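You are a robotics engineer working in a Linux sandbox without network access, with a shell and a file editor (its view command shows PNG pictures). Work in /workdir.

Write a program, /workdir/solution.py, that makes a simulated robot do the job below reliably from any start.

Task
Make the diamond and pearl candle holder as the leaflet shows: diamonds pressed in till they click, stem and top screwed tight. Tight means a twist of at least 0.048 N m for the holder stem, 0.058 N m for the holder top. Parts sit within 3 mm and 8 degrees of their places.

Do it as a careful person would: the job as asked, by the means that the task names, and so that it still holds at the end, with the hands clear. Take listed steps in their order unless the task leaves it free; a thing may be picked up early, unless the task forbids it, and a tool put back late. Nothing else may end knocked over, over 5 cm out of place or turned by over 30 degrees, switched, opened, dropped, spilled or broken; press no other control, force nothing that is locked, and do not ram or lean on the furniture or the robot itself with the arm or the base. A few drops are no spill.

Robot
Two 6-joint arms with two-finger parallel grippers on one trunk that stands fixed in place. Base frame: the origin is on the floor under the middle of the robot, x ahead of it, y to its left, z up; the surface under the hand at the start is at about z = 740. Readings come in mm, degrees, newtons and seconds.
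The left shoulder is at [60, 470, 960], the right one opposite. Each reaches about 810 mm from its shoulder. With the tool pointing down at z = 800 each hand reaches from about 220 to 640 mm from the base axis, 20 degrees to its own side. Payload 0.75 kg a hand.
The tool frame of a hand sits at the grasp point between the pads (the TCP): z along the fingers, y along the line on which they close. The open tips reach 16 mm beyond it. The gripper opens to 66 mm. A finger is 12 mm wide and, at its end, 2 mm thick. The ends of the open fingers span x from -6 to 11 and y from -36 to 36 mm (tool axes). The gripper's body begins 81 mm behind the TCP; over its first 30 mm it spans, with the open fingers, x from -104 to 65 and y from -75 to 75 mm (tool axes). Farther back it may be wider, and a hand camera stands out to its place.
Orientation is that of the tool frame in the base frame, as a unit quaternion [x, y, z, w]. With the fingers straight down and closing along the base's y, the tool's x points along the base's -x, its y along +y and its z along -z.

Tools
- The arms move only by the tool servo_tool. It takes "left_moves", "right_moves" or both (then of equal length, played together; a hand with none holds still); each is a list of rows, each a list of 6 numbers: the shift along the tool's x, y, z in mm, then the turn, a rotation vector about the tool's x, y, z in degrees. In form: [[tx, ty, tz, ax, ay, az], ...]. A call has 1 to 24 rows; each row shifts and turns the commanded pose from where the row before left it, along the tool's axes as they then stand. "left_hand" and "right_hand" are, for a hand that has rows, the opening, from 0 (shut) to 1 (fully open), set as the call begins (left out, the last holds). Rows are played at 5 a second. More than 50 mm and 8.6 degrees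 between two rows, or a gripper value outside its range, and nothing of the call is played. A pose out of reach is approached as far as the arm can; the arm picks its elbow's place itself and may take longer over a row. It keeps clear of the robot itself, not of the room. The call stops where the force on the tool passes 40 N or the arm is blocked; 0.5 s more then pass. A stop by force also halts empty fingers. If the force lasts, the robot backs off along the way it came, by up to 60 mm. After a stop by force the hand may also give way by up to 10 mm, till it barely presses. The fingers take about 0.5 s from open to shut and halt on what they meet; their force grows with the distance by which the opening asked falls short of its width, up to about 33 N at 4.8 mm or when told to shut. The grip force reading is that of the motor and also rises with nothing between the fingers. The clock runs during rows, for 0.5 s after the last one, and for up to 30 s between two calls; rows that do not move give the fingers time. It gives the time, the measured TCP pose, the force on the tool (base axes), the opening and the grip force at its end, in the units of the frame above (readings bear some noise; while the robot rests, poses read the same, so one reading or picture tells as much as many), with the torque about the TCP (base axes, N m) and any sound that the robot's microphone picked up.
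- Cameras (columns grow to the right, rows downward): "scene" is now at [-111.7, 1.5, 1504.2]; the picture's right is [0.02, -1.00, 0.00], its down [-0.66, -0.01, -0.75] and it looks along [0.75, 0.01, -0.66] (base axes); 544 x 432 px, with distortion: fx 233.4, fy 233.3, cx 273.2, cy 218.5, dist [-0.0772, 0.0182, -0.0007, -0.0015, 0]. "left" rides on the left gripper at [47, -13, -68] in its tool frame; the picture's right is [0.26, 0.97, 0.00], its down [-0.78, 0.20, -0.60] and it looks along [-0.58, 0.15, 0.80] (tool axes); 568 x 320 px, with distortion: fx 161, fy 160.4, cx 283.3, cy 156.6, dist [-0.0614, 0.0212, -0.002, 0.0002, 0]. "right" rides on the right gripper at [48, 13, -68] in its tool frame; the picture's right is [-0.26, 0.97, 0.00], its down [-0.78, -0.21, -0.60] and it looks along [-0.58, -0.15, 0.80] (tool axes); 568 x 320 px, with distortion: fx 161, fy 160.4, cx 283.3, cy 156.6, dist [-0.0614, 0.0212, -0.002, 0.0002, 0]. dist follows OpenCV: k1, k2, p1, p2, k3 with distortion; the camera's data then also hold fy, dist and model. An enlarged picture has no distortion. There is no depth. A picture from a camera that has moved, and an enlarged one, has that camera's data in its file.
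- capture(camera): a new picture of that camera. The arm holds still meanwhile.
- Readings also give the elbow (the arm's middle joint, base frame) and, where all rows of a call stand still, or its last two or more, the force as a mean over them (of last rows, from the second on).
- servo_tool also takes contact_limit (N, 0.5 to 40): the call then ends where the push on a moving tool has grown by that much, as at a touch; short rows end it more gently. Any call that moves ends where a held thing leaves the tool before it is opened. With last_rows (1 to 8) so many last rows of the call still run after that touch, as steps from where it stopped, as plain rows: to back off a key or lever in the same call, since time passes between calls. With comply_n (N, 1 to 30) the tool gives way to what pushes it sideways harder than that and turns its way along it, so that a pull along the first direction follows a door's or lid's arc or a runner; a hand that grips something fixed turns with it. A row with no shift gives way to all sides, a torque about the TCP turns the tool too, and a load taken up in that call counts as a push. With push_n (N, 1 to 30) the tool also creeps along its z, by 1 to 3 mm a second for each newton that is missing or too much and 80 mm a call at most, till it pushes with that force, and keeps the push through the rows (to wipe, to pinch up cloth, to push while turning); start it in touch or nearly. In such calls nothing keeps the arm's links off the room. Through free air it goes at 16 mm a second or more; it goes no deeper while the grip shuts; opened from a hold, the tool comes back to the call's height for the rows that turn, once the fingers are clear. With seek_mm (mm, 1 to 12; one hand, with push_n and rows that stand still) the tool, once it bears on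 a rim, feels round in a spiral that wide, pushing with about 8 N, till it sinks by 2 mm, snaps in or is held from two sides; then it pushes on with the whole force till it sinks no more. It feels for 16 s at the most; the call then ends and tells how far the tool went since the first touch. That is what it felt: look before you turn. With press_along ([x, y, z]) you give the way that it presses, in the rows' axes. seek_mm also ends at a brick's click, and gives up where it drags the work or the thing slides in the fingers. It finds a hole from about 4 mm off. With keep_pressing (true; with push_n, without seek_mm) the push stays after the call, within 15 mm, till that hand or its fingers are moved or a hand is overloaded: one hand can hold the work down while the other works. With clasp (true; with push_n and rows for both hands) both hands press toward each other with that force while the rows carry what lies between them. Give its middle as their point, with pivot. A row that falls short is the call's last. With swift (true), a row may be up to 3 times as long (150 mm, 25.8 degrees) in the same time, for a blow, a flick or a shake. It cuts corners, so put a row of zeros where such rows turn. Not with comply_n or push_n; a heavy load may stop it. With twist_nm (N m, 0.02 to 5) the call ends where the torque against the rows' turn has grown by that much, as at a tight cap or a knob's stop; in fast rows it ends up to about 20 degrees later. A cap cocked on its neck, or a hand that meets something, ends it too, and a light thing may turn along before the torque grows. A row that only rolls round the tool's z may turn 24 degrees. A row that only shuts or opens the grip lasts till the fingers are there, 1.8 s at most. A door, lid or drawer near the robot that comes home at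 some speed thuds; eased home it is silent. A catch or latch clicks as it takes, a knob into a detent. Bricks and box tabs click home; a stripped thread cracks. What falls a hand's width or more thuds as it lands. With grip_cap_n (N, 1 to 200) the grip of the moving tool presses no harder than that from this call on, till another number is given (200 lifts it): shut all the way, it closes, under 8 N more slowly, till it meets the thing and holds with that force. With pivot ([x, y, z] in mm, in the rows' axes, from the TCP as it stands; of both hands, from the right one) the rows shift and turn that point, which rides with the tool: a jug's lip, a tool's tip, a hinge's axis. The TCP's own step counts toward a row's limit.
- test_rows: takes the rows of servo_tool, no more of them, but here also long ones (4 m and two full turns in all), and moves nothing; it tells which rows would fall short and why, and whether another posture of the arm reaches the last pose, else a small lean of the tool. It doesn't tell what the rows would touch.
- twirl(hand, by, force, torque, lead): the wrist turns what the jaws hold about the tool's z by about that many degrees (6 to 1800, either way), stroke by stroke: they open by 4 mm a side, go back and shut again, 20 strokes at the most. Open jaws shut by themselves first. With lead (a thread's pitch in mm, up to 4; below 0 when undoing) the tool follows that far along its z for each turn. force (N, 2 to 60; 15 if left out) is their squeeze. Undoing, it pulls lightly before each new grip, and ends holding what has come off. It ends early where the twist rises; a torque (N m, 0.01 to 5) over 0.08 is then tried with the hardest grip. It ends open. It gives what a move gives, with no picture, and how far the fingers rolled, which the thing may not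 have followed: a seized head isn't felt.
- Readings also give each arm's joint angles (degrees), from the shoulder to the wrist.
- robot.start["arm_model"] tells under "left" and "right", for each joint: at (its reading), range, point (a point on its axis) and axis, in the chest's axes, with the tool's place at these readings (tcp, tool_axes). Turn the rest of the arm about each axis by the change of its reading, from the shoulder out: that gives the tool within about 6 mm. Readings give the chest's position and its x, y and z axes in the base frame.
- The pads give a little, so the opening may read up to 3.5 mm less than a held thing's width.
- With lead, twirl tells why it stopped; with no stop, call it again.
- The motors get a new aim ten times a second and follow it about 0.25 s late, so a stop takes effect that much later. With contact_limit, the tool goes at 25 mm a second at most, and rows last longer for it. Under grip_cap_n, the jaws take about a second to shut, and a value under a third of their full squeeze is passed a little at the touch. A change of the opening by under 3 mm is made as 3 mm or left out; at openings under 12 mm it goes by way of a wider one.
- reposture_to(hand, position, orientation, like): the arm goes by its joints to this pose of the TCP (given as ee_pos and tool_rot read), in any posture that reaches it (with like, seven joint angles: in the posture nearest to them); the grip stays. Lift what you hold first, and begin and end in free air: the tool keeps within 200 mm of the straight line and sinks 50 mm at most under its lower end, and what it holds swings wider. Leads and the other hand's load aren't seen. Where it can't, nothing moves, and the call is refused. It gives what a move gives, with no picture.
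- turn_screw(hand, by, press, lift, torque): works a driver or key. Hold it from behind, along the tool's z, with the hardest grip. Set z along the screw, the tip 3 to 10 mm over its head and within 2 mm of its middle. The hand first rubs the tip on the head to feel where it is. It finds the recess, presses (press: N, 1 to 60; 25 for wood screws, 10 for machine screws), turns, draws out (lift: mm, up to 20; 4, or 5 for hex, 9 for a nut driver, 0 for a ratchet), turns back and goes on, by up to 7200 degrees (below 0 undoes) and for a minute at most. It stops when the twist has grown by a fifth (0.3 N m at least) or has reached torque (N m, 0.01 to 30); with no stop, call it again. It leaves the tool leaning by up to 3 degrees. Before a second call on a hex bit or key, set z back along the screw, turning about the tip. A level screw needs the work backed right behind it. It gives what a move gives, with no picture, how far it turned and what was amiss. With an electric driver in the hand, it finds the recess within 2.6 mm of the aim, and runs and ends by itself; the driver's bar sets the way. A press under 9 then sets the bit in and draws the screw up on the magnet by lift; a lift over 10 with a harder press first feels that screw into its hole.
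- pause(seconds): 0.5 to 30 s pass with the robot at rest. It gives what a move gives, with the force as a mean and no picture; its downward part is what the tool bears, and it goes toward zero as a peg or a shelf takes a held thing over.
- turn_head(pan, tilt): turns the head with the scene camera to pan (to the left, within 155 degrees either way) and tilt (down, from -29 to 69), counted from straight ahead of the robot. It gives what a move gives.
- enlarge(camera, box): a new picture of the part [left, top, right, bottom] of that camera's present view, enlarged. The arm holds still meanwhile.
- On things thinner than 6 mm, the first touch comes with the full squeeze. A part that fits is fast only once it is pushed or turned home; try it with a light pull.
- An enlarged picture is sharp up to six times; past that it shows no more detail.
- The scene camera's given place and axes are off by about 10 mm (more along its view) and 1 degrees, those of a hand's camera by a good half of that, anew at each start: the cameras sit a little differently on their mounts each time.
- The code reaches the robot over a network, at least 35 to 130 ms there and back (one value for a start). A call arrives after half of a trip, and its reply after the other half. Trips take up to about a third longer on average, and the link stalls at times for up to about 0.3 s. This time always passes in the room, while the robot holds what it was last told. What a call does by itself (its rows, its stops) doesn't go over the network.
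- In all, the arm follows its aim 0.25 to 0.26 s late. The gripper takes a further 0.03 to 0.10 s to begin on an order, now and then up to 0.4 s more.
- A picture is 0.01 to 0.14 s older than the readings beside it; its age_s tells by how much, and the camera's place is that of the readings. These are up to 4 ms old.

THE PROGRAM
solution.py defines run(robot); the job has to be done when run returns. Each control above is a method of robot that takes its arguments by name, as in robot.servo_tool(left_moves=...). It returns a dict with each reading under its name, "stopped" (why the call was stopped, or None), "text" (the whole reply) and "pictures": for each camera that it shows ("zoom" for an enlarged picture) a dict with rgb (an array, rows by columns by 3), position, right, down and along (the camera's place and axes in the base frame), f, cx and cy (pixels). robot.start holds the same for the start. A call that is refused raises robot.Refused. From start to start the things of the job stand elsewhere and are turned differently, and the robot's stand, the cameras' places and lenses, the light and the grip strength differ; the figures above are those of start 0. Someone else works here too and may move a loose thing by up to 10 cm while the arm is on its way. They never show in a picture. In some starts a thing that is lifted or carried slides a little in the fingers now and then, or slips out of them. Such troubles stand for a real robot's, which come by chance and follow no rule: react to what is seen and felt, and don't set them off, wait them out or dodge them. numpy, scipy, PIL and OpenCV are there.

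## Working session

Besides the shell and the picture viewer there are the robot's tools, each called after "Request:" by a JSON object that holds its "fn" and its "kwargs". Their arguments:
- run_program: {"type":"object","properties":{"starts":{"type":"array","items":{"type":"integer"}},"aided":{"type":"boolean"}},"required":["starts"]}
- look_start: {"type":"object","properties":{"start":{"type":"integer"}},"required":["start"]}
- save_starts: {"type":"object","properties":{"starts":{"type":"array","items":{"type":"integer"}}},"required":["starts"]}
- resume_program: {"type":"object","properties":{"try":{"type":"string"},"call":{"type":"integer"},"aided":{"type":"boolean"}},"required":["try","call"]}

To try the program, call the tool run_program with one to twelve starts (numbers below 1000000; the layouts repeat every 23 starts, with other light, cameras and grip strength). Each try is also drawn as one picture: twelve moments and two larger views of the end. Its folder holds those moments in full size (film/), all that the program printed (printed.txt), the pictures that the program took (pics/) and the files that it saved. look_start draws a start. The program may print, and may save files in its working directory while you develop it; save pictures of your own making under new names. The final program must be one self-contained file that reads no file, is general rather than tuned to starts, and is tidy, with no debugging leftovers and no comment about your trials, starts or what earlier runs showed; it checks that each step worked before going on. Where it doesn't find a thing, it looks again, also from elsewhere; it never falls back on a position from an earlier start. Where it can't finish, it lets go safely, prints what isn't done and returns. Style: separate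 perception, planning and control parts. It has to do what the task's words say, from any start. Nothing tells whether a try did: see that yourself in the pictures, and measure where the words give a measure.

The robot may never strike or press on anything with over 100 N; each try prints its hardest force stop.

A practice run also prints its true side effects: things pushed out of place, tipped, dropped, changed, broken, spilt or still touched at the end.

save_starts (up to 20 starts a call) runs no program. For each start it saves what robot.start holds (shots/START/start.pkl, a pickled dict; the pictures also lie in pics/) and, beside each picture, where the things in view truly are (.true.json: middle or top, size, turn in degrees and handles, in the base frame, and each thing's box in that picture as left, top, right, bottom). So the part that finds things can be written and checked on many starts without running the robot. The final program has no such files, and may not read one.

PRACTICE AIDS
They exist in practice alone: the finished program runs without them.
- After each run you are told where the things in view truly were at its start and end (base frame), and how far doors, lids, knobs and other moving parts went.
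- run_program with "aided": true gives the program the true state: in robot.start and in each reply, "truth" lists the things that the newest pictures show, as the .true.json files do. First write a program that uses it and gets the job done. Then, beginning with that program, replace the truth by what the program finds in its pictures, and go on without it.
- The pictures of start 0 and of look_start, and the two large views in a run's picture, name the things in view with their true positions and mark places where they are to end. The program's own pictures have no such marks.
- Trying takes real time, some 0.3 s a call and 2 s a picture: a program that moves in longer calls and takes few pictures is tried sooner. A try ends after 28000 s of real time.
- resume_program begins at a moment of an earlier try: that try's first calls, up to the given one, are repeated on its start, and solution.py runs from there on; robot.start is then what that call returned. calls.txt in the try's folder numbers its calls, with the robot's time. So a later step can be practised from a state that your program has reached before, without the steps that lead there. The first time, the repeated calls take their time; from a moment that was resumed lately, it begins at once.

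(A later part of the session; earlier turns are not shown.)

```bash
cd /workdir; cat src/22_parts.py src/25_calibration.py
```

```text
# ======================================================================================
# The things of the job
# ======================================================================================


@dataclass(eq=False)
class Stand:
    name: str
    half: tuple

    @cached_property
    def shape(self):
        x, y, z = self.half
        return Shape([box((-x, x), (-y, y), (0, 2 * z))], contrast=1, spacing=4.0)

    def solid(self, T):
        return Solid(shifted(T, Z * self.half[2]), self.half)


DIAMOND_STAND = Stand("diamond stand", (84.65, 79.65, 7.5))
PEARL_STAND = Stand("pearl stand", (99.6, 99.6, 6.0))
STANDS = (DIAMOND_STAND, PEARL_STAND)
STAND_HOLES = box((-55, -5, 5, 55), (-52, 0, 52), (15,))  # of the diamond stand, whichever way round it is


@dataclass(eq=False)
class Kind:
    """A kind of part: a body of revolution whose z axis points up in the finished holder."""

    name: str
    shape: Shape
    bulk: list
    rests: tuple  # tilts of its axis in which it stays on a table
    leans: tuple  # other tilts in which it may be found
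    width: float  # the opening that the fingers read when they hold it
    grips: tuple  # where to hold it, best first: a height on its axis and a depth along the tool's z
    slant: float  # how far the hand may lean to mount it
    squeeze: float = 200.0
    hue: str = ""
    two_ended: bool = False
    ball: bool = False
    clear: bool = False  # only the first of its solids hides what is behind it

    @cached_property
    def spheres(self):
        return np.vstack([solid.spheres() for solid in self.bulk])

    @cached_property
    def radius(self):
        return float((np.linalg.norm(self.spheres[:, :3], axis=1) + self.spheres[:, 3]).max())

    def height(self, tilt):
        """Of its origin over the plane on which it lies with that tilt."""
        return float((self.spheres[:, 3] - self.spheres[:, :3] @ heading(0, tilt)).max())

    def orientations(self, step):
        """Ways in which it may lie, so close together that its far end moves by about `step` between them."""
        if self is FOOT:
            return [rotation(Z * spin) for spin in np.arange(0, 60, math.degrees(step / RING))]
        return [turn_onto(Z, heading(azimuth, tilt)) for tilt in self.rests + self.leans
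                for azimuth in np.linspace(0, 360, 1 + int(2 * np.pi * self.radius * heading(0, tilt)[0] / step), False)]


RING = 31.0
SOCKETS = circle(RING, 0, 6)[:, :2]
PEARL_PROFILE = [(12 * math.cos(a), 12 * math.sin(a)) for a in np.linspace(-1.03, 1.03, 11)]

FOOT = Kind(
    "holder foot",
    Shape([lathe([(49.6, 0), (49.6, 7)], 48)],
          [Rim(r, 17.5, 1, tuple(c)) for c in SOCKETS for r in (8.8, 6.5)] + [Rim(8.8, 17.5, 1), Rim(5.4, 17.5, 1)],
          spacing=1.5),
    [rod(49.6, 0, 7)] + [rod(8.8, 7, 17.5, centre=c) for c in [(0, 0), *SOCKETS]],
    rests=(0,), leans=(), width=16.6, grips=((14.5, 12.5),), slant=0)
DIAMOND = Kind(
    "diamond",
    Shape([lathe([(5.5, 9.85), (9.7, 7.3), (11, 4.5), (11, -2.85), (7.95, -6.5), (3.75, -11)], 10),
           lathe([(3.5, -11), (3.5, -16.4), (2.9, -17)], 16)], [Rim(2.9, -17, -1)], spacing=0.7),
    [rod(10.6, -9.4, 9.9, 8.5), rod(3.5, -17, -8)],
    rests=(63, 90, 180), leans=(0, 30, 115, 140), width=20.0, grips=((0.8, 8), (0.8, 10), (0.8, 11.5)), slant=34,
    ball=True)
STEM = Kind(
    "holder stem",
    Shape([lathe([(9.05, -37), (9.05, -27.1)], 24), lathe([(3.9, -27.1), (3.9, 43.5), (2.9, 44.5)], 16)],
          [Rim(9.05, -27.1, 1), Rim(2.9, 44.5, 1)], spacing=1.0),
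    [rod(3.9, -44.5, 44.5), rod(9, -37, -27)],
    rests=(94,), leans=(0, 80, 105), width=6.7, grips=((24, 8), (24, 12), (10, 12.5)), slant=66)
WHITE_PEARL = Kind(
    "white pearl",
    Shape([lathe(PEARL_PROFILE)], [Rim(5.8, 10.3, 1), Rim(5.8, -10.3, -1)], spacing=0.8),
    [rod(11.7, -10.3, 10.3, 9)],
    rests=(0, 67, 90), leans=(22, 45), width=21.8, grips=((0, 8), (0, 10), (0, 11.5)), slant=32, hue="cream",
    two_ended=True, ball=True)
PINK_PEARL = replace(WHITE_PEARL, name="pink pearl", hue="pink")
TOP = Kind(
    "holder top",
    Shape([lathe([(23, -3.7), (23, 23.5)], 40)],
          [Rim(23, 23.5, 1), Rim(20.6, 23.5, 1), Rim(20.6, -5.5, 1), Rim(26.4, -3.7, 1), Rim(8.2, -10.7, 1),
           Rim(4.25, -10.7, 1)]),
    [rod(8.3, -24, -7), rod(26.4, -7, -3.7), rod(23, -4, 24)],
    rests=(0, 45, 97, 180), leans=(20, 65), width=45.1, grips=((14, 6), (14, 10), (10, 10)), slant=30, squeeze=15,
    clear=True)
BAND = Kind(
    "pearl band",
    Shape([lathe([(25.8, -6.5), (28.3, -4.5), (28.3, 4.5), (25.8, 6.5)], 40)],
          [Rim(23.7, 6.5, 1), Rim(23.7, -6.5, 1), Rim(23.7, 6.5, -1), Rim(23.7, -6.5, -1)]),
    [rod(28.3, -6.7, 6.7, bore=23.7)],
    rests=(0,), leans=(10, 20, 30, 90), width=55.9, grips=((0, 9), (0, 10.5), (0, 12)), slant=22, squeeze=12,
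    hue="cream", two_ended=True)
CANDLE = Kind(
    "candle",
    Shape([lathe([(17.2, -19.75), (18, -19), (18, 19), (17.2, 19.75)], 40), lathe([(1.5, 21), (4, 26), (0.6, 35)], 12)],
          [Rim(17.2, 19.75, 1), Rim(17.2, -19.75, -1)], spacing=1.0),
    [rod(18, -19.75, 19.75), rod(4, 19, 35)],
    rests=(0, 90), leans=(20, 70, 110), width=34.8, grips=((16, 12), (8, 10), (0, 10)), slant=22, squeeze=12,
    hue="purple")


@dataclass(eq=False)
class Part:
    kind: Kind
    T: np.ndarray

    @property
    def position(self):
        return self.T[:3, 3]

    @property
    def axis(self):
        return self.T[:3, 2]

    def moved(self, T):
        return Part(self.kind, T @ self.T)

    def solids(self, padding=0.0):
        return [solid.moved(self.T, padding) for solid in self.kind.bulk]

    def screens(self):
        """The solids that hide what is behind them."""
        return self.solids()[:1 if self.kind.clear else None]

    def spheres(self):
        return np.c_[transform(self.T, self.kind.spheres[:, :3]), self.kind.spheres[:, 3]]

    def outline(self, margin=0.0):
        """Points whose convex hull holds the part."""
        spheres = self.spheres()
        return np.vstack([spheres[:, :3] + way * (spheres[:, 3:] + margin) for way in (X, Y, Z, -X, -Y, -Z)])


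@dataclass(eq=False)
class Seat(Part):
    """A part's place in the foot's frame."""

    mouth: float  # height at which the part's lower end first meets the holder
    proud: float  # how far above its place the part is let go

    @property
    def entry(self):
        """How far above its place the part first meets the holder."""
        return self.mouth + self.kind.height(0) - self.T[2, 3]


DIAMOND_SEATS = [Seat(DIAMOND, pose(position=(*centre, 26.5)), 17.5, 1.3) for centre in SOCKETS]
STEM_SEAT, *PEARL_SEATS, TOP_SEAT, BAND_SEAT, CANDLE_SEAT = (
    Seat(kind, pose(position=Z * height), mouth, proud) for kind, height, mouth, proud in (
        (STEM, 54.2, 17.5, 3.8),
        (WHITE_PEARL, 38.0, 99.0, 1.5),
        (PINK_PEARL, 59.0, 99.0, 1.5),
        (WHITE_PEARL, 80.0, 99.0, 1.5),
        (TOP, 114.0, 99.0, 4.0),
        (BAND, 117.0, 138.0, 1.5),
        (CANDLE, 129.75, 138.0, 1.2),
    ))
SEATS = [*DIAMOND_SEATS, STEM_SEAT, *PEARL_SEATS, TOP_SEAT, BAND_SEAT, CANDLE_SEAT]  # in the leaflet's order


@dataclass
class Scene:
    """What is known to be on the table."""

    stands: dict
    walls: list
    foot: Part = None
    mounted: list = field(default_factory=list)
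    loose: list = field(default_factory=list)
    pegs: list = field(default_factory=list)

    def holder(self):
        return [self.foot] + [seat.moved(self.foot.T) for seat in self.mounted] if self.foot else []

    def solids(self, without=()):
        parts = [part for part in self.loose if part not in without]
        holder = [] if self.foot in without else self.holder()
        return (self.walls + self.pegs + [stand.solid(T) for stand, T in self.stands.items()]
                + [solid for part in parts for solid in part.solids(3.0)]
                + [solid for part in holder for solid in part.solids()])

    def level(self, point):
        """Height of the table or stand under a point."""
        tops = [TABLE + 2 * stand.half[2] for stand, T in self.stands.items()
                if np.all(np.abs(transform(inverse(T), point)[:2]) < stand.half[:2])]
        return max(tops, default=TABLE)

    def free_seats(self, kind):
        return [seat for seat in SEATS if seat.kind is kind and seat not in self.mounted]


# ======================================================================================
# Perception: where the hands and cameras truly are
# ======================================================================================


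@dataclass
class Unknown:
    value: np.ndarray
    spread: np.ndarray

    def __post_init__(self):
        self.value, self.spread = np.array(self.value, float), np.array(self.spread, float)
        self.mean = self.value.copy()


@dataclass
class Sighting:
    view: View
    mark: object  # the key of a landmark, or None for the camera's own hand
    seen: np.ndarray  # its pose in the camera's frame
    root: np.ndarray  # square root of the information
    slopes: dict = None


class Calibration:
    """Finds the joints' offsets and the cameras' mounts from sightings of fingers and landmarks."""

    JOINT_SPREAD = (1.5, 0.6, 0.6, 4.0, 2.0, 4.0)
    BEND_SPREAD = (1e-3, 0.02, 0.04, 0.2, 0.2, 1e-3)
    VIEW_NOISE = (0.1,) * 3 + (0.25,) * 3

    def __init__(self, start):
        self.kinematics, self.mounts, self.sightings = {}, {}, []
        self.unknowns = {("mount", "scene"): Unknown(np.zeros(6), (1.2,) * 3 + (12.0,) * 3)}
        for side in SIDES:
            self.kinematics[side] = Kinematics(start["arm_model"][side], np.array([0, 0, CHEST]))
            self.mounts[side] = inverse(read_pose(start, side)) @ View(start["pictures"][side], side).stated
            self.unknowns["offsets", side] = Unknown(np.zeros(6), self.JOINT_SPREAD)
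            self.unknowns["bend", side] = Unknown(np.zeros(6), self.BEND_SPREAD)
            self.unknowns["mount", side] = Unknown(np.zeros(6), (0.7,) * 3 + (6.0,) * 3)
        self.solve()

    def joint_errors(self, side, q):
        """True joint angles less their readings."""
        bend = self.unknowns["bend", side].value
        return self.unknowns["offsets", side].value + bend * self.kinematics[side].loads(q)

    def true_pose(self, side, T, q):
        k = self.kinematics[side]
        return k.forward(q + self.joint_errors(side, q)) @ inverse(k.forward(q)) @ T

    def mount(self, camera):
        """Pose of a hand's camera in the tool frame; for the scene camera, relative to its stated pose."""
        step = self.unknowns["mount", camera].value
        return self.mounts.get(camera, np.eye(4)) @ pose(rotation(step[:3]), step[3:])

    def place(self, view):
        """Gives a view the best known poses of its camera and hand."""
        if view.camera == "scene":
            view.T = view.stated @ self.mount("scene") @ view.turn
        else:
            tool = pose(view.stated[:3, :3] @ self.mounts[view.camera][:3, :3].T, view.tool)
            view.hand = self.true_pose(view.camera, tool, view.joints)
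            view.T = view.hand @ self.mount(view.camera)
        return view

    def add_landmark(self, T, spread=(30.0, 30.0, 10.0)):
        """Registers a thing that stands flat on the table and returns its key."""
        mark = ("landmark", len(self.unknowns))
        self.unknowns[mark] = Unknown((T[0, 3], T[1, 3], azimuth_of(T[:3, 0])), spread)
        self.solve(0)
        return mark

    def landmark(self, mark):
        return flat_pose(*self.unknowns[mark].value)

    def sighting(self, view, mark, T, root=np.eye(6)):
        sighting = Sighting(view, mark, inverse(view.T) @ T, root, {})
        keys = [(kind, view.camera) for kind in (("mount", "offsets", "bend") if mark else ("mount",))] + [mark]
        level = self.residual(sighting)
        for key in filter(self.unknowns.__contains__, keys):
            value, columns = self.unknowns[key].value, []
            for i in range(len(value)):
                value[i] += 0.01
                columns.append((self.residual(sighting) - level) / 0.01)
                value[i] -= 0.01
            sighting.slopes[key] = np.array(columns).T
        self.place(view)
        return sighting

    def residual(self, sighting):
        view = self.place(sighting.view)
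        expected = self.landmark(sighting.mark) if sighting.mark else view.hand
        return sighting.root @ difference(view.T @ sighting.seen, expected)

    def jacobian(self, sighting):
        J = np.zeros((6, len(self.covariance)))
        for key, slope in sighting.slopes.items():
            J[:, self.slots[key]] = slope
        return J

    def view_noise(self, view, T):
        """Covariance that a thing's seen pose owes to the camera's unsteadiness."""
        lever = np.eye(6)
        lever[3:, :3] = np.radians(np.cross(np.eye(3), T[:3, 3] - view.eye)).T
        return lever @ np.diag(np.square(self.VIEW_NOISE)) @ lever.T

    def doubt(self, view, mark):
        """Covariance of where a landmark, or the hand, will appear to be in a view."""
        T = self.landmark(mark) if mark else view.hand
        J = self.jacobian(self.sighting(view, mark, T))
        return J @ self.covariance @ J.T + self.view_noise(view, T)

    def add(self, view, mark, fit):
        noise = self.view_noise(view, fit.T) * (1.0 if mark else 0.25)
        information = fit.information @ np.linalg.inv(np.eye(6) + noise @ fit.information)
        values, vectors = np.linalg.eigh((information + information.T) / 2)
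        root = np.sqrt(np.maximum(values, 0))[:, None] * vectors.T
        self.sightings.append(self.sighting(view, mark, fit.T, root))
        self.solve()

    def solve(self, rounds=3):
        ends = np.cumsum([len(u.value) for u in self.unknowns.values()])
        self.slots = {key: slice(end - len(u.value), end) for (key, u), end in zip(self.unknowns.items(), ends)}
        spread = np.concatenate([u.spread for u in self.unknowns.values()])
        self.covariance = np.diag(spread**2)
        for k in range(max(rounds, 1)):
            normal = np.diag(spread**-2)
            pull = normal @ np.concatenate([u.mean - u.value for u in self.unknowns.values()])
            for sighting in self.sightings:
                J, r = self.jacobian(sighting), self.residual(sighting)
                fresh = k == 0 and rounds > 0 and sighting is self.sightings[-1]
                weight = 1.0 if fresh else 1 / (1 + r @ r / 25)
                normal += weight * J.T @ J
                pull -= weight * J.T @ r
            self.covariance = np.linalg.inv(normal)
            for key, unknown in self.unknowns.items():
                unknown.value += (self.covariance @ pull)[self.slots[key]]
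```

```bash
cd /workdir; cat src/30_survey.py src/35_closeups.py src/40_routes.py
```

```text
# ======================================================================================
# Perception: the whole table, from the head's camera
# ======================================================================================

WORK_AREA = ((240.0, 800.0), (-590.0, 590.0))
TILES = [box((x - 140, x + 140), (y - 155, y + 155), (TABLE + 10,)) for x in (350, 610) for y in (420, 140, -140, -420)]
MAP_SCALE = 1.25  # pixels per millimetre of the table
LEAST_SHARE = 0.11  # of an outline that has to match for a closer look to be worth while


def overhead(whole, tiles):
    """Joins the head camera's pictures into one that looks straight down from the same eye."""
    (near, far), (right, left) = WORK_AREA
    x, y, z = whole.eye
    rows, columns = int((far - near) * MAP_SCALE), int((left - right) * MAP_SCALE)
    view = View({"rgb": np.zeros((rows, columns, 3), np.uint8), "position": whole.eye, "right": -Y, "down": -X,
                 "along": -Z, "f": (z - TABLE) * MAP_SCALE, "cx": (left - y) * MAP_SCALE,
                 "cy": (far - x) * MAP_SCALE}, "scene")
    view.stated, view.turn = whole.stated, inverse(whole.T) @ view.T
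    points = view.on_plane(np.dstack(np.meshgrid(np.arange(columns), np.arange(rows))), TABLE).astype(np.float32)
    base = sample(whole.rgb, whole.project(points)).astype(np.float32)
    total, weight = 1e-3 * base, np.full((rows, columns, 1), 1e-3, np.float32)
    for tile in tiles:
        pixels = tile.project(points)
        border = np.minimum(pixels - 2, [tile.width - 3, tile.height - 3] - pixels).min(2)
        inside = border > 0
        colours = sample(tile.rgb, pixels)[inside].astype(np.float32)
        share = np.minimum(border[inside], 40)[:, None] ** 2 / 400
        total[inside] += share * colours * np.median(base[inside] / np.maximum(colours, 1), 0)
        weight[inside] += share
    view.rgb = np.clip(total / weight, 0, 255).astype(np.uint8)
    return view


def find_stands(view):
    """The fits of the two dark stands, by kind, as far as they are seen."""
    found = {}
    for darkness in (0.42, 0.33, 0.52):
        for pixels in blobs(opened(view.gray < darkness * np.median(view.gray), 6), 12000 * MAP_SCALE**2):
            centre, _, angle = cv2.minAreaRect(view.on_plane(pixels, TABLE + 7)[:, :2].astype(np.float32))
            options = [(fit_shape([view], kind.shape, flat_pose(*centre, angle + turn), (1.5, 1.5, 5, 15, 15, 15),
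                                  (10, 6, 4, 2.5, 1.5)), kind) for kind in STANDS for turn in (0, 90)]
            fit, kind = max(options, key=lambda option: option[0].support - abs(option[0].T[2, 3] - TABLE) / 150)
            if fit.support > (found[kind].support if kind in found else 0.5):
                found[kind] = fit
        if len(found) == len(STANDS):
            break
    return found


def balanced(view):
    """The picture in units of the table's colour, smoothed a little."""
    rgb = cv2.GaussianBlur(view.rgb, (0, 0), 0.8).astype(np.float32)
    table = view.gray[::4, ::4] > 0.6 * np.percentile(view.gray, 80)
    return rgb / np.median(rgb[::4, ::4][table], 0)


def hue_masks(view):
    red, green, blue = cv2.split(balanced(view) + 0.02)
    return {
        "purple": (blue > 1.17 * green) & (red > 1.05 * green) & (blue > 0.55),
        "pink": (red > 1.3 * green) & (red > 1.1 * blue) & (blue > 0.85 * green) & (red > 0.45),
        "cream": (red > np.where(red > 1.04 * blue, 0.9, 1.2)) & (red < 1.2 * green) & (blue > 0.7 * red),
        "tan": (red > 1.45 * blue) & (green > 1.15 * blue) & (red > 0.5),
    }


def find_leaflet(view):
    """A box that holds the leaflet, or None."""
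    red, _, blue = cv2.split(balanced(view))
    paper = opened(closed(red > np.where(red > 1.07 * blue, 1.05, 1.4), 6), 9)
    pieces = [pixels for pixels in blobs(paper, 900 * MAP_SCALE**2) if pixels[:, 1].min() < 10]
    if not pieces:
        return None
    corners = view.on_plane(cv2.convexHull(np.vstack(pieces).astype(np.int32))[:, 0], TABLE)
    yaw = min(np.arange(-40, 40, 0.5), key=lambda yaw: (corners.mean(0) - corners).dot(heading(yaw)).max())
    depth, across = corners @ heading(yaw), corners @ heading(yaw + 90)
    edge = across[depth < depth.min() + 25]
    middle = heading(yaw) * (depth.min() + 97) + heading(yaw + 90) * (edge.min() + edge.max()) / 2
    return Solid(shifted(flat_pose(*middle[:2], yaw), Z * 150), (100, max(np.ptp(edge) / 2, 420 - np.ptp(edge) / 2) + 12, 150))


class Search:
    """Looks for parts in one wide picture, striking out whatever it has accounted for."""

    def __init__(self, view, scene):
        self.view, self.scene, self.hues = view, scene, hue_masks(view)
        self.scale = view.scale(view.on_plane(np.array([view.width, view.height]) / 2, TABLE))
        self.edges = EdgeMap(view, min(MAP_SCALE / self.scale, 1.0))
        self.open, self.matches = np.ones((view.height, view.width), bool), {}
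        for wall in scene.walls:
            self.strike(silhouette(view, transform(wall.T, box(*[(-h, h) for h in wall.half]))))
        outlines = np.zeros((view.height, view.width), np.uint8)
        for stand, T in scene.stands.items():
            seen = fit_shape([view], stand.shape, T, (0.3, 0.3, 1, 5, 5, 1), (5, 3, 2)).T
            corners = transform(seen, stand.shape.solids[0])
            cv2.polylines(outlines, [hull(view, corners), hull(view, corners[1::2])], True, 1, int(5 * self.scale))
        self.edges.erase(outlines > 0)
        sharp = (view.sharpness > 3.6) & (outlines == 0)
        self.busy = closed(sharp | self.hues["purple"] | self.hues["pink"], 9 * self.scale)

    def strike(self, mask):
        self.open &= ~mask
        self.edges.erase(mask)
        self.matches = {key: found for key, found in self.matches.items()
                        if not any(mask[inside].any() for _, _, inside in found)}

    def account_for(self, part):
        pieces = [part.outline(1.5)] if part.kind is not STEM else [
            transform(part.T, corners * [1.4, 1.4, 1.02]) for corners in STEM.shape.solids]
        for points in pieces:
            self.strike(silhouette(self.view, points))

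    def best(self, kind):
        """The likeliest place of a part of some kind: how well it matches there, and the part."""
        found, mask = [], self.busy & self.open
        for pixels in blobs(opened(mask, 30 * self.scale) if kind is FOOT else mask, 3 * kind.radius * self.scale**2):
            if kind.hue:
                pixels = pixels[self.hues[kind.hue][pixels[:, 1], pixels[:, 0]]]
            if len(pixels) > 40 * self.scale**2 and np.ptp(pixels, axis=0).max() > kind.radius * self.scale:
                key = kind, pixels.tobytes()
                self.matches[key] = self.matches.get(key) or self.match(kind, pixels)
                found += self.matches[key]
        return max(found, key=lambda match: match[0], default=(0.0, None))[:2]

    def match(self, kind, pixels):
        view, found = self.view, []
        places = view.on_plane(pixels, TABLE + min(kind.radius, 20))
        middle, span = (places.min(0) + places.max(0)) / 2, np.ptp(places, axis=0) / 2
        span = np.full(2, 18.0) if kind is FOOT else span + (6 if kind.ball else 0.3 * kind.radius)
        shifts = box(*[np.arange(-s, s, 1 / MAP_SCALE) for s in span[:2]], (0,))
        poses = [pose(R, view.on_plane(view.project(middle), TABLE + kind.height(angle_between(R[:, 2], Z))))
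                 for R in kind.orientations({FOOT: 4, STEM: 8}.get(kind, 18))]
        matches = match_shape([self.edges], kind.shape, poses, shifts)
        for _, share, T in matches[:2] + [match for match in matches[2:] if match[2][2, 2] > 0.99][:1]:
            pixel, upright = view.project(T[:3, 3]), T[2, 2] > 0.99
            level = self.scene.level(view.on_plane(pixel, T[2, 3] + 12))
            if upright and kind in (DIAMOND, STEM):
                level, share = max(level - 7.5, TABLE), share * (1.5 if kind is STEM and level > TABLE else 1)
            T = pose(T[:3, :3], view.on_plane(pixel, T[2, 3] + level - TABLE))
            part = Part(kind, fit_shape([view], kind.shape, T, (3, 3, 3, 3, 3, 0.5), (3, 2, 1.5), self.struck).T)
            inside = np.nonzero(silhouette(view, part.outline()))
            if len(inside[0]):
                hue = self.hues[kind.hue][inside].mean() / (0.6 if kind.ball else 0.2) if kind.hue else 1.0
                found.append((share * min(hue, 1.0) * self.open[inside].mean(), part, inside))
        return found

    def struck(self, view, points):
        pixels = np.clip(np.rint(view.project(points)).astype(int), 0, [view.width - 1, view.height - 1])
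        return ~self.open[pixels[:, 1], pixels[:, 0]]

    def loose_parts(self):
        """The parts that are not yet mounted, the surest of each kind first."""
        for part in self.scene.holder():
            self.account_for(part)
        parts = []
        for kind in (CANDLE, PINK_PEARL, BAND, TOP, STEM, WHITE_PEARL, DIAMOND):
            for _ in self.scene.free_seats(kind):
                share, part = self.best(kind)
                trace("  found", kind.name, round(share, 2), part and part.position)
                if share < LEAST_SHARE:
                    break
                parts.append(part)
                self.account_for(part)
        return parts

    def pegs(self):
        spots = [self.view.on_plane(pixels.mean(0), TABLE + 17)
                 for pixels in blobs(self.hues["tan"] & self.open, 20 * self.scale**2)]
        return [rod(5.5, TABLE, TABLE + 20.5, centre=spot[:2]) for spot in spots if self.scene.level(spot) > TABLE]


# ======================================================================================
# Perception: exact poses, from the hands' cameras
# ======================================================================================


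def edge_maps(views, point, cell):
    return [EdgeMap(view, min(1 / (cell * view.scale(point)), 1.0)) for view in views]


def grid(span, step):
    return np.arange(-round(span / step), round(span / step) + 1) * step


def spins(kind):
    """Turns about its own axis after which a part looks different."""
    return [pose(rotation(Z * spin)) for spin in ((0, 9, 18, 27) if kind is DIAMOND else (0,))]


def blocked(eye, points, solids):
    """Which points some solids hide."""
    length = np.linalg.norm(eye - points, axis=1)
    rays, hidden = (eye - points) / length[:, None], np.zeros(len(points), bool)
    for solid in solids:
        size = math.hypot(solid.half[0], solid.half[2]) + solid.padding + 1
        offset = solid.T[:3, 3] - points
        along = (offset * rays).sum(1)
        near = np.nonzero((offset**2).sum(1) - along**2 < size**2)[0]
        steps = np.clip(along[near, None] + grid(size, 2.5), 0.5, length[near, None])
        samples = points[near, None] + rays[near, None] * steps[..., None]
        hidden[near] |= (solid.distance(samples.reshape(-1, 3)).reshape(steps.shape) < 1.0).any(1)
    return hidden


@dataclass
class Group:
    """The shape of some parts that are joined, as far as they and other parts leave it in sight."""

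    parts: list
    others: list

    def contour(self, view, T):
        eye, pieces = transform(inverse(T), view.eye), []
        for part in self.parts:
            contour = part.kind.shape.contour(view, T @ part.T)
            contour.points = transform(part.T, contour.points)
            screens = [solid for other in self.parts + self.others if other is not part for solid in other.screens()]
            pieces.append(contour.where(~blocked(eye, contour.points, screens)))
        return Contour(*map(np.concatenate, zip(*[vars(piece).values() for piece in pieces])))


def measure_part(views, part, scene, span=13.0):
    """The fit of a part that is only roughly placed, from views in different directions."""
    kind, cell = part.kind, float(np.clip(part.kind.radius / 30, 0.55, 1.0))
    orientations = kind.orientations(max(4.2, kind.radius / 7))
    heights = grid(12, 1.0) if len(views) > 1 else (0,)
    shifts = box(grid(span, cell * 1.3), grid(span, cell * 1.3), heights)
    lowest = TABLE + min(map(kind.height, kind.rests)) - 3
    shifts = shifts[part.position[2] + shifts[:, 2] > min(lowest, part.position[2] - 1)]
    matches = match_shape(edge_maps(views, part.position, cell), kind.shape,
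                          [pose(R, part.position) for R in orientations], shifts)
    starts, turning = [T for score, _, T in matches[:3] if score >= 0.93 * matches[0][0]] or [matches[0][2]], 10.0
    holes = transform(scene.stands[DIAMOND_STAND], STAND_HOLES)
    if kind in (DIAMOND, STEM) and np.linalg.norm((holes - starts[0][:3, 3])[:, :2], axis=1).min() < 4:
        starts, turning = [next(T for _, _, T in matches if T[2, 2] > 0.99)], 0.3
    doubt = (turning, turning, 10, 3, 3, 3) if kind is not FOOT else (0.1, 0.1, 5, 3, 3, 3)
    reaches = np.array([3, 2, 1.3, 1]) * cell
    return max((fit_shape(views, kind.shape, T @ spin, doubt, reaches) for T in starts for spin in spins(kind)),
               key=lambda fit: fit.merit)


def is_pink(view, part):
    red, green, _ = np.median(view.rgb[silhouette(view, part.outline(-3))], axis=0)
    return red > 1.28 * green


def confirm_part(view, part, others=(), spread=1.5):
    """The fit of a part that is expected at a certain pose."""
    shape = Group([Part(part.kind, np.eye(4))], [other.moved(inverse(part.T)) for other in others])
    shifts = box(grid(2.5 * spread, 0.6), grid(2.5 * spread, 0.6), (0,))
    T = match_shape(edge_maps([view], part.position, 0.6), shape, [part.T], shifts)[0][2]
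    doubt = (1, 1, 8, spread, spread, 0.5)
    return max((fit_shape([view], shape, T @ spin, doubt, (1.5, 1, 0.7), prior=part.T @ spin) for spin in spins(part.kind)),
               key=lambda fit: fit.merit)


def measure_held(view, held):
    """The fit, in the tool's frame, of a part between the fingers, which may have slid or swung there."""
    kind, pads = held.kind, pose(position=(PAD_MIDDLE, 0, 9))
    poses = [view.hand @ pads @ pose(rotation(Y * swing)) @ inverse(pads) @ held.T for swing in grid(18, 3)]
    expected, R = view.hand @ held.T, view.hand[:3, :3]
    shifts = np.vstack([unit([1, 0, 0.55]) * slide + Y * side for slide in grid(8, 0.5) for side in grid(1, 0.5)])
    matches = match_shape(edge_maps([view], expected[:3, 3], 0.6), kind.shape, poses, shifts @ R.T)
    start = max(matches, key=lambda m: m[0] - 0.005 * abs(m[0]) * angle_between(m[2][:3, 2], expected[:3, 2]))[2]
    sideways = 8.0 if kind.ball else 2.0
    doubt = np.zeros((6, 6))
    doubt[:3, :3] = R @ np.diag([sideways, 6.0, sideways]) ** 2 @ R.T + 64 * np.outer(start[:3, 2], start[:3, 2])
    doubt[3:, 3:] = R @ np.diag([2.5, 0.6 if kind.ball else 1.0, 2.5]) ** 2 @ R.T
    fit = max((fit_shape([view], kind.shape, T @ spin, doubt, (2, 1.3, 0.9, 0.6, 0.5))
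               for T in (start, expected) for spin in spins(kind)), key=lambda fit: fit.merit)
    return replace(fit, T=inverse(view.hand) @ fit.T)


def measure_holder(view, scene, others=(), span=6.0):
    """The fit of the foot, from all that is mounted on it but the diamonds."""
    T = scene.foot.T
    solid, glassy = ([seat for seat in scene.mounted if (seat.kind is DIAMOND) == which] for which in (False, True))
    shape = Group([Part(FOOT, np.eye(4))] + solid, glassy + [other.moved(inverse(T)) for other in others])
    poses = [T @ pose(rotation(Z * turn)) for turn in grid(1.5 * span, 3)]
    start = match_shape(edge_maps([view], T[:3, 3], 0.8), shape, poses, box(grid(span, 0.8), grid(span, 0.8), (0,)))[0][2]
    start[2, 3] = TABLE
    return fit_shape([view], shape, start, (0.01, 0.01, 3, 3, 3, 0.8), (2, 1.4, 1, 0.7))


# ======================================================================================
# Planning: free space and routes
# ======================================================================================


ROBOT_PLATE = Solid(pose(position=(0, 0, TABLE)), (195, 900, 105))


def clearance(spheres, T, solids):
    """How far spheres that ride with the pose T are from the table and from some solids."""
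    centres, radii = transform(T, spheres[:, :3]), spheres[:, 3]
    least = float((centres[:, 2] - radii).min()) - TABLE
    for solid in solids:
        if np.linalg.norm(solid.T[:3, 3] - T[:3, 3]) - np.linalg.norm(solid.half) - solid.padding < 260 + least:
            least = min(least, float((solid.distance(centres) - radii).min()))
    return least


def posture(kinematics, T, stretch=580.0):
    """Joint angles for a pose, if they are well away from the limits and from a straight wrist or elbow."""
    q = kinematics.solve(T) if kinematics.stretch(T) < stretch else None
    if q is None or q[4] < 18 or abs(q[3]) > 115 or kinematics.margin(q) < 6:
        return None
    return q


def raised(kinematics, q, height):
    """The posture with the tool at least that high, drawn in toward the shoulder if need be."""
    T = kinematics.forward(q)
    if T[2, 3] >= height:
        return q
    inward = unit((kinematics.shoulder - T[:3, 3]) * [1, 1, 0])
    for drawn in range(0, 200, 15):
        above = posture(kinematics, shifted(T, Z * (height - T[2, 3]) + inward * drawn))
        if above is not None and np.abs(above - q).max() < 90:
            return above
    return q - [0, math.degrees((height - T[2, 3]) / 500), 0, 0, 0, 0]


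def joint_path(kinematics, corners, step=40.0, turn=7.5):
    """Joint angles, one for each row, through some postures."""
    path = []
    for a, b in zip(corners, corners[1:]):
        poses = [kinematics.forward(a + (b - a) * s) for s in np.linspace(0, 1, 7)]
        moves = [difference(B, A) for A, B in zip(poses, poses[1:])]
        count = math.ceil(6 * max(max(np.linalg.norm(m[3:]) / step, np.linalg.norm(m[:3]) / turn) for m in moves))
        path += [a + (b - a) * k / count for k in range(1, count + 1)]
    return path


def plan_route(kinematics, start, goal, spheres, solids, margin=22.0):
    """The shortest of a few routes that keeps its distance, or failing that the safest of them."""
    ends = [kinematics.forward(q) for q in (start, goal)]
    rooms = [clearance(spheres, T, solids) for T in ends]

    def shortfall(q):
        T = kinematics.forward(q)
        wanted = min([margin] + [room - 1.5 + 0.2 * np.linalg.norm(T[:3, 3] - end[:3, 3]) for room, end in zip(rooms, ends)])
        return wanted - clearance(spheres, T, solids)

    options = []
    for height in (0, 70, 100, 130, 165, 200, 250):
        corners = [start] + [raised(kinematics, q, TABLE + height) for q in (start, goal)] + [goal]
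        worst = max(map(shortfall, joint_path(kinematics, corners, 15.0, 7.5)), default=0.0)
        options.append((max(worst, 0.0) + height / 1000, corners))
        if worst <= 0:
            break
    return joint_path(kinematics, min(options, key=lambda option: option[0])[1])


def tool_orientations(tilts, step):
    """Orientations with the tool pointing down or leaning by the given angles, in all directions and spins."""
    return [turn_onto(-Z, -heading(lean, tilt)) @ rotation([0, 0, spin]) @ DOWNWARD
            for tilt in tilts for lean in (range(0, 360, 45) if tilt else [0]) for spin in range(0, 360, step)]


VIEW_ORIENTATIONS = tool_orientations((0, 15, 30, 45), 20)
# Directions in the tool frame in which the hand's camera sees past or between the open fingers.
SIGHT_LINES = unit([(-0.18, 0, 1), (-0.42, 0, 1), (-0.72, 0, 1)])


def viewpoints(arm, point, distance, solids, cost, room=14.0, lines=SIGHT_LINES):
    """Postures that have a point at that distance from the hand's camera, with the directions of view.

    They come in the order of `cost`, a function of the posture and the direction.
    """
    eye, options = arm.calibration.mount(arm.side)[:3, 3], []
    for line in lines:
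        aim = (eye + line * distance) * [1, 0, 1]
        for R in VIEW_ORIENTATIONS:
            T, direction = pose(R, point - R @ aim), R @ unit(aim - eye)
            if direction[2] < -0.45 and T[2, 3] > TABLE + TIP + room:
                q = posture(arm.kinematics, T)
                if q is not None:
                    options.append((cost(q, direction), T, q, direction))
    for _, T, q, direction in sorted(options, key=lambda option: option[0]):
        if clearance(hand_spheres(arm.side, OPENING), T, solids) > room:
            yield q, direction


def effort(a, b):
    """A measure, in degrees, of how far apart two postures are."""
    return float(np.linalg.norm((a - b) * [1.5, 1.5, 1.2, 0.7, 0.7, 0.5]))
```

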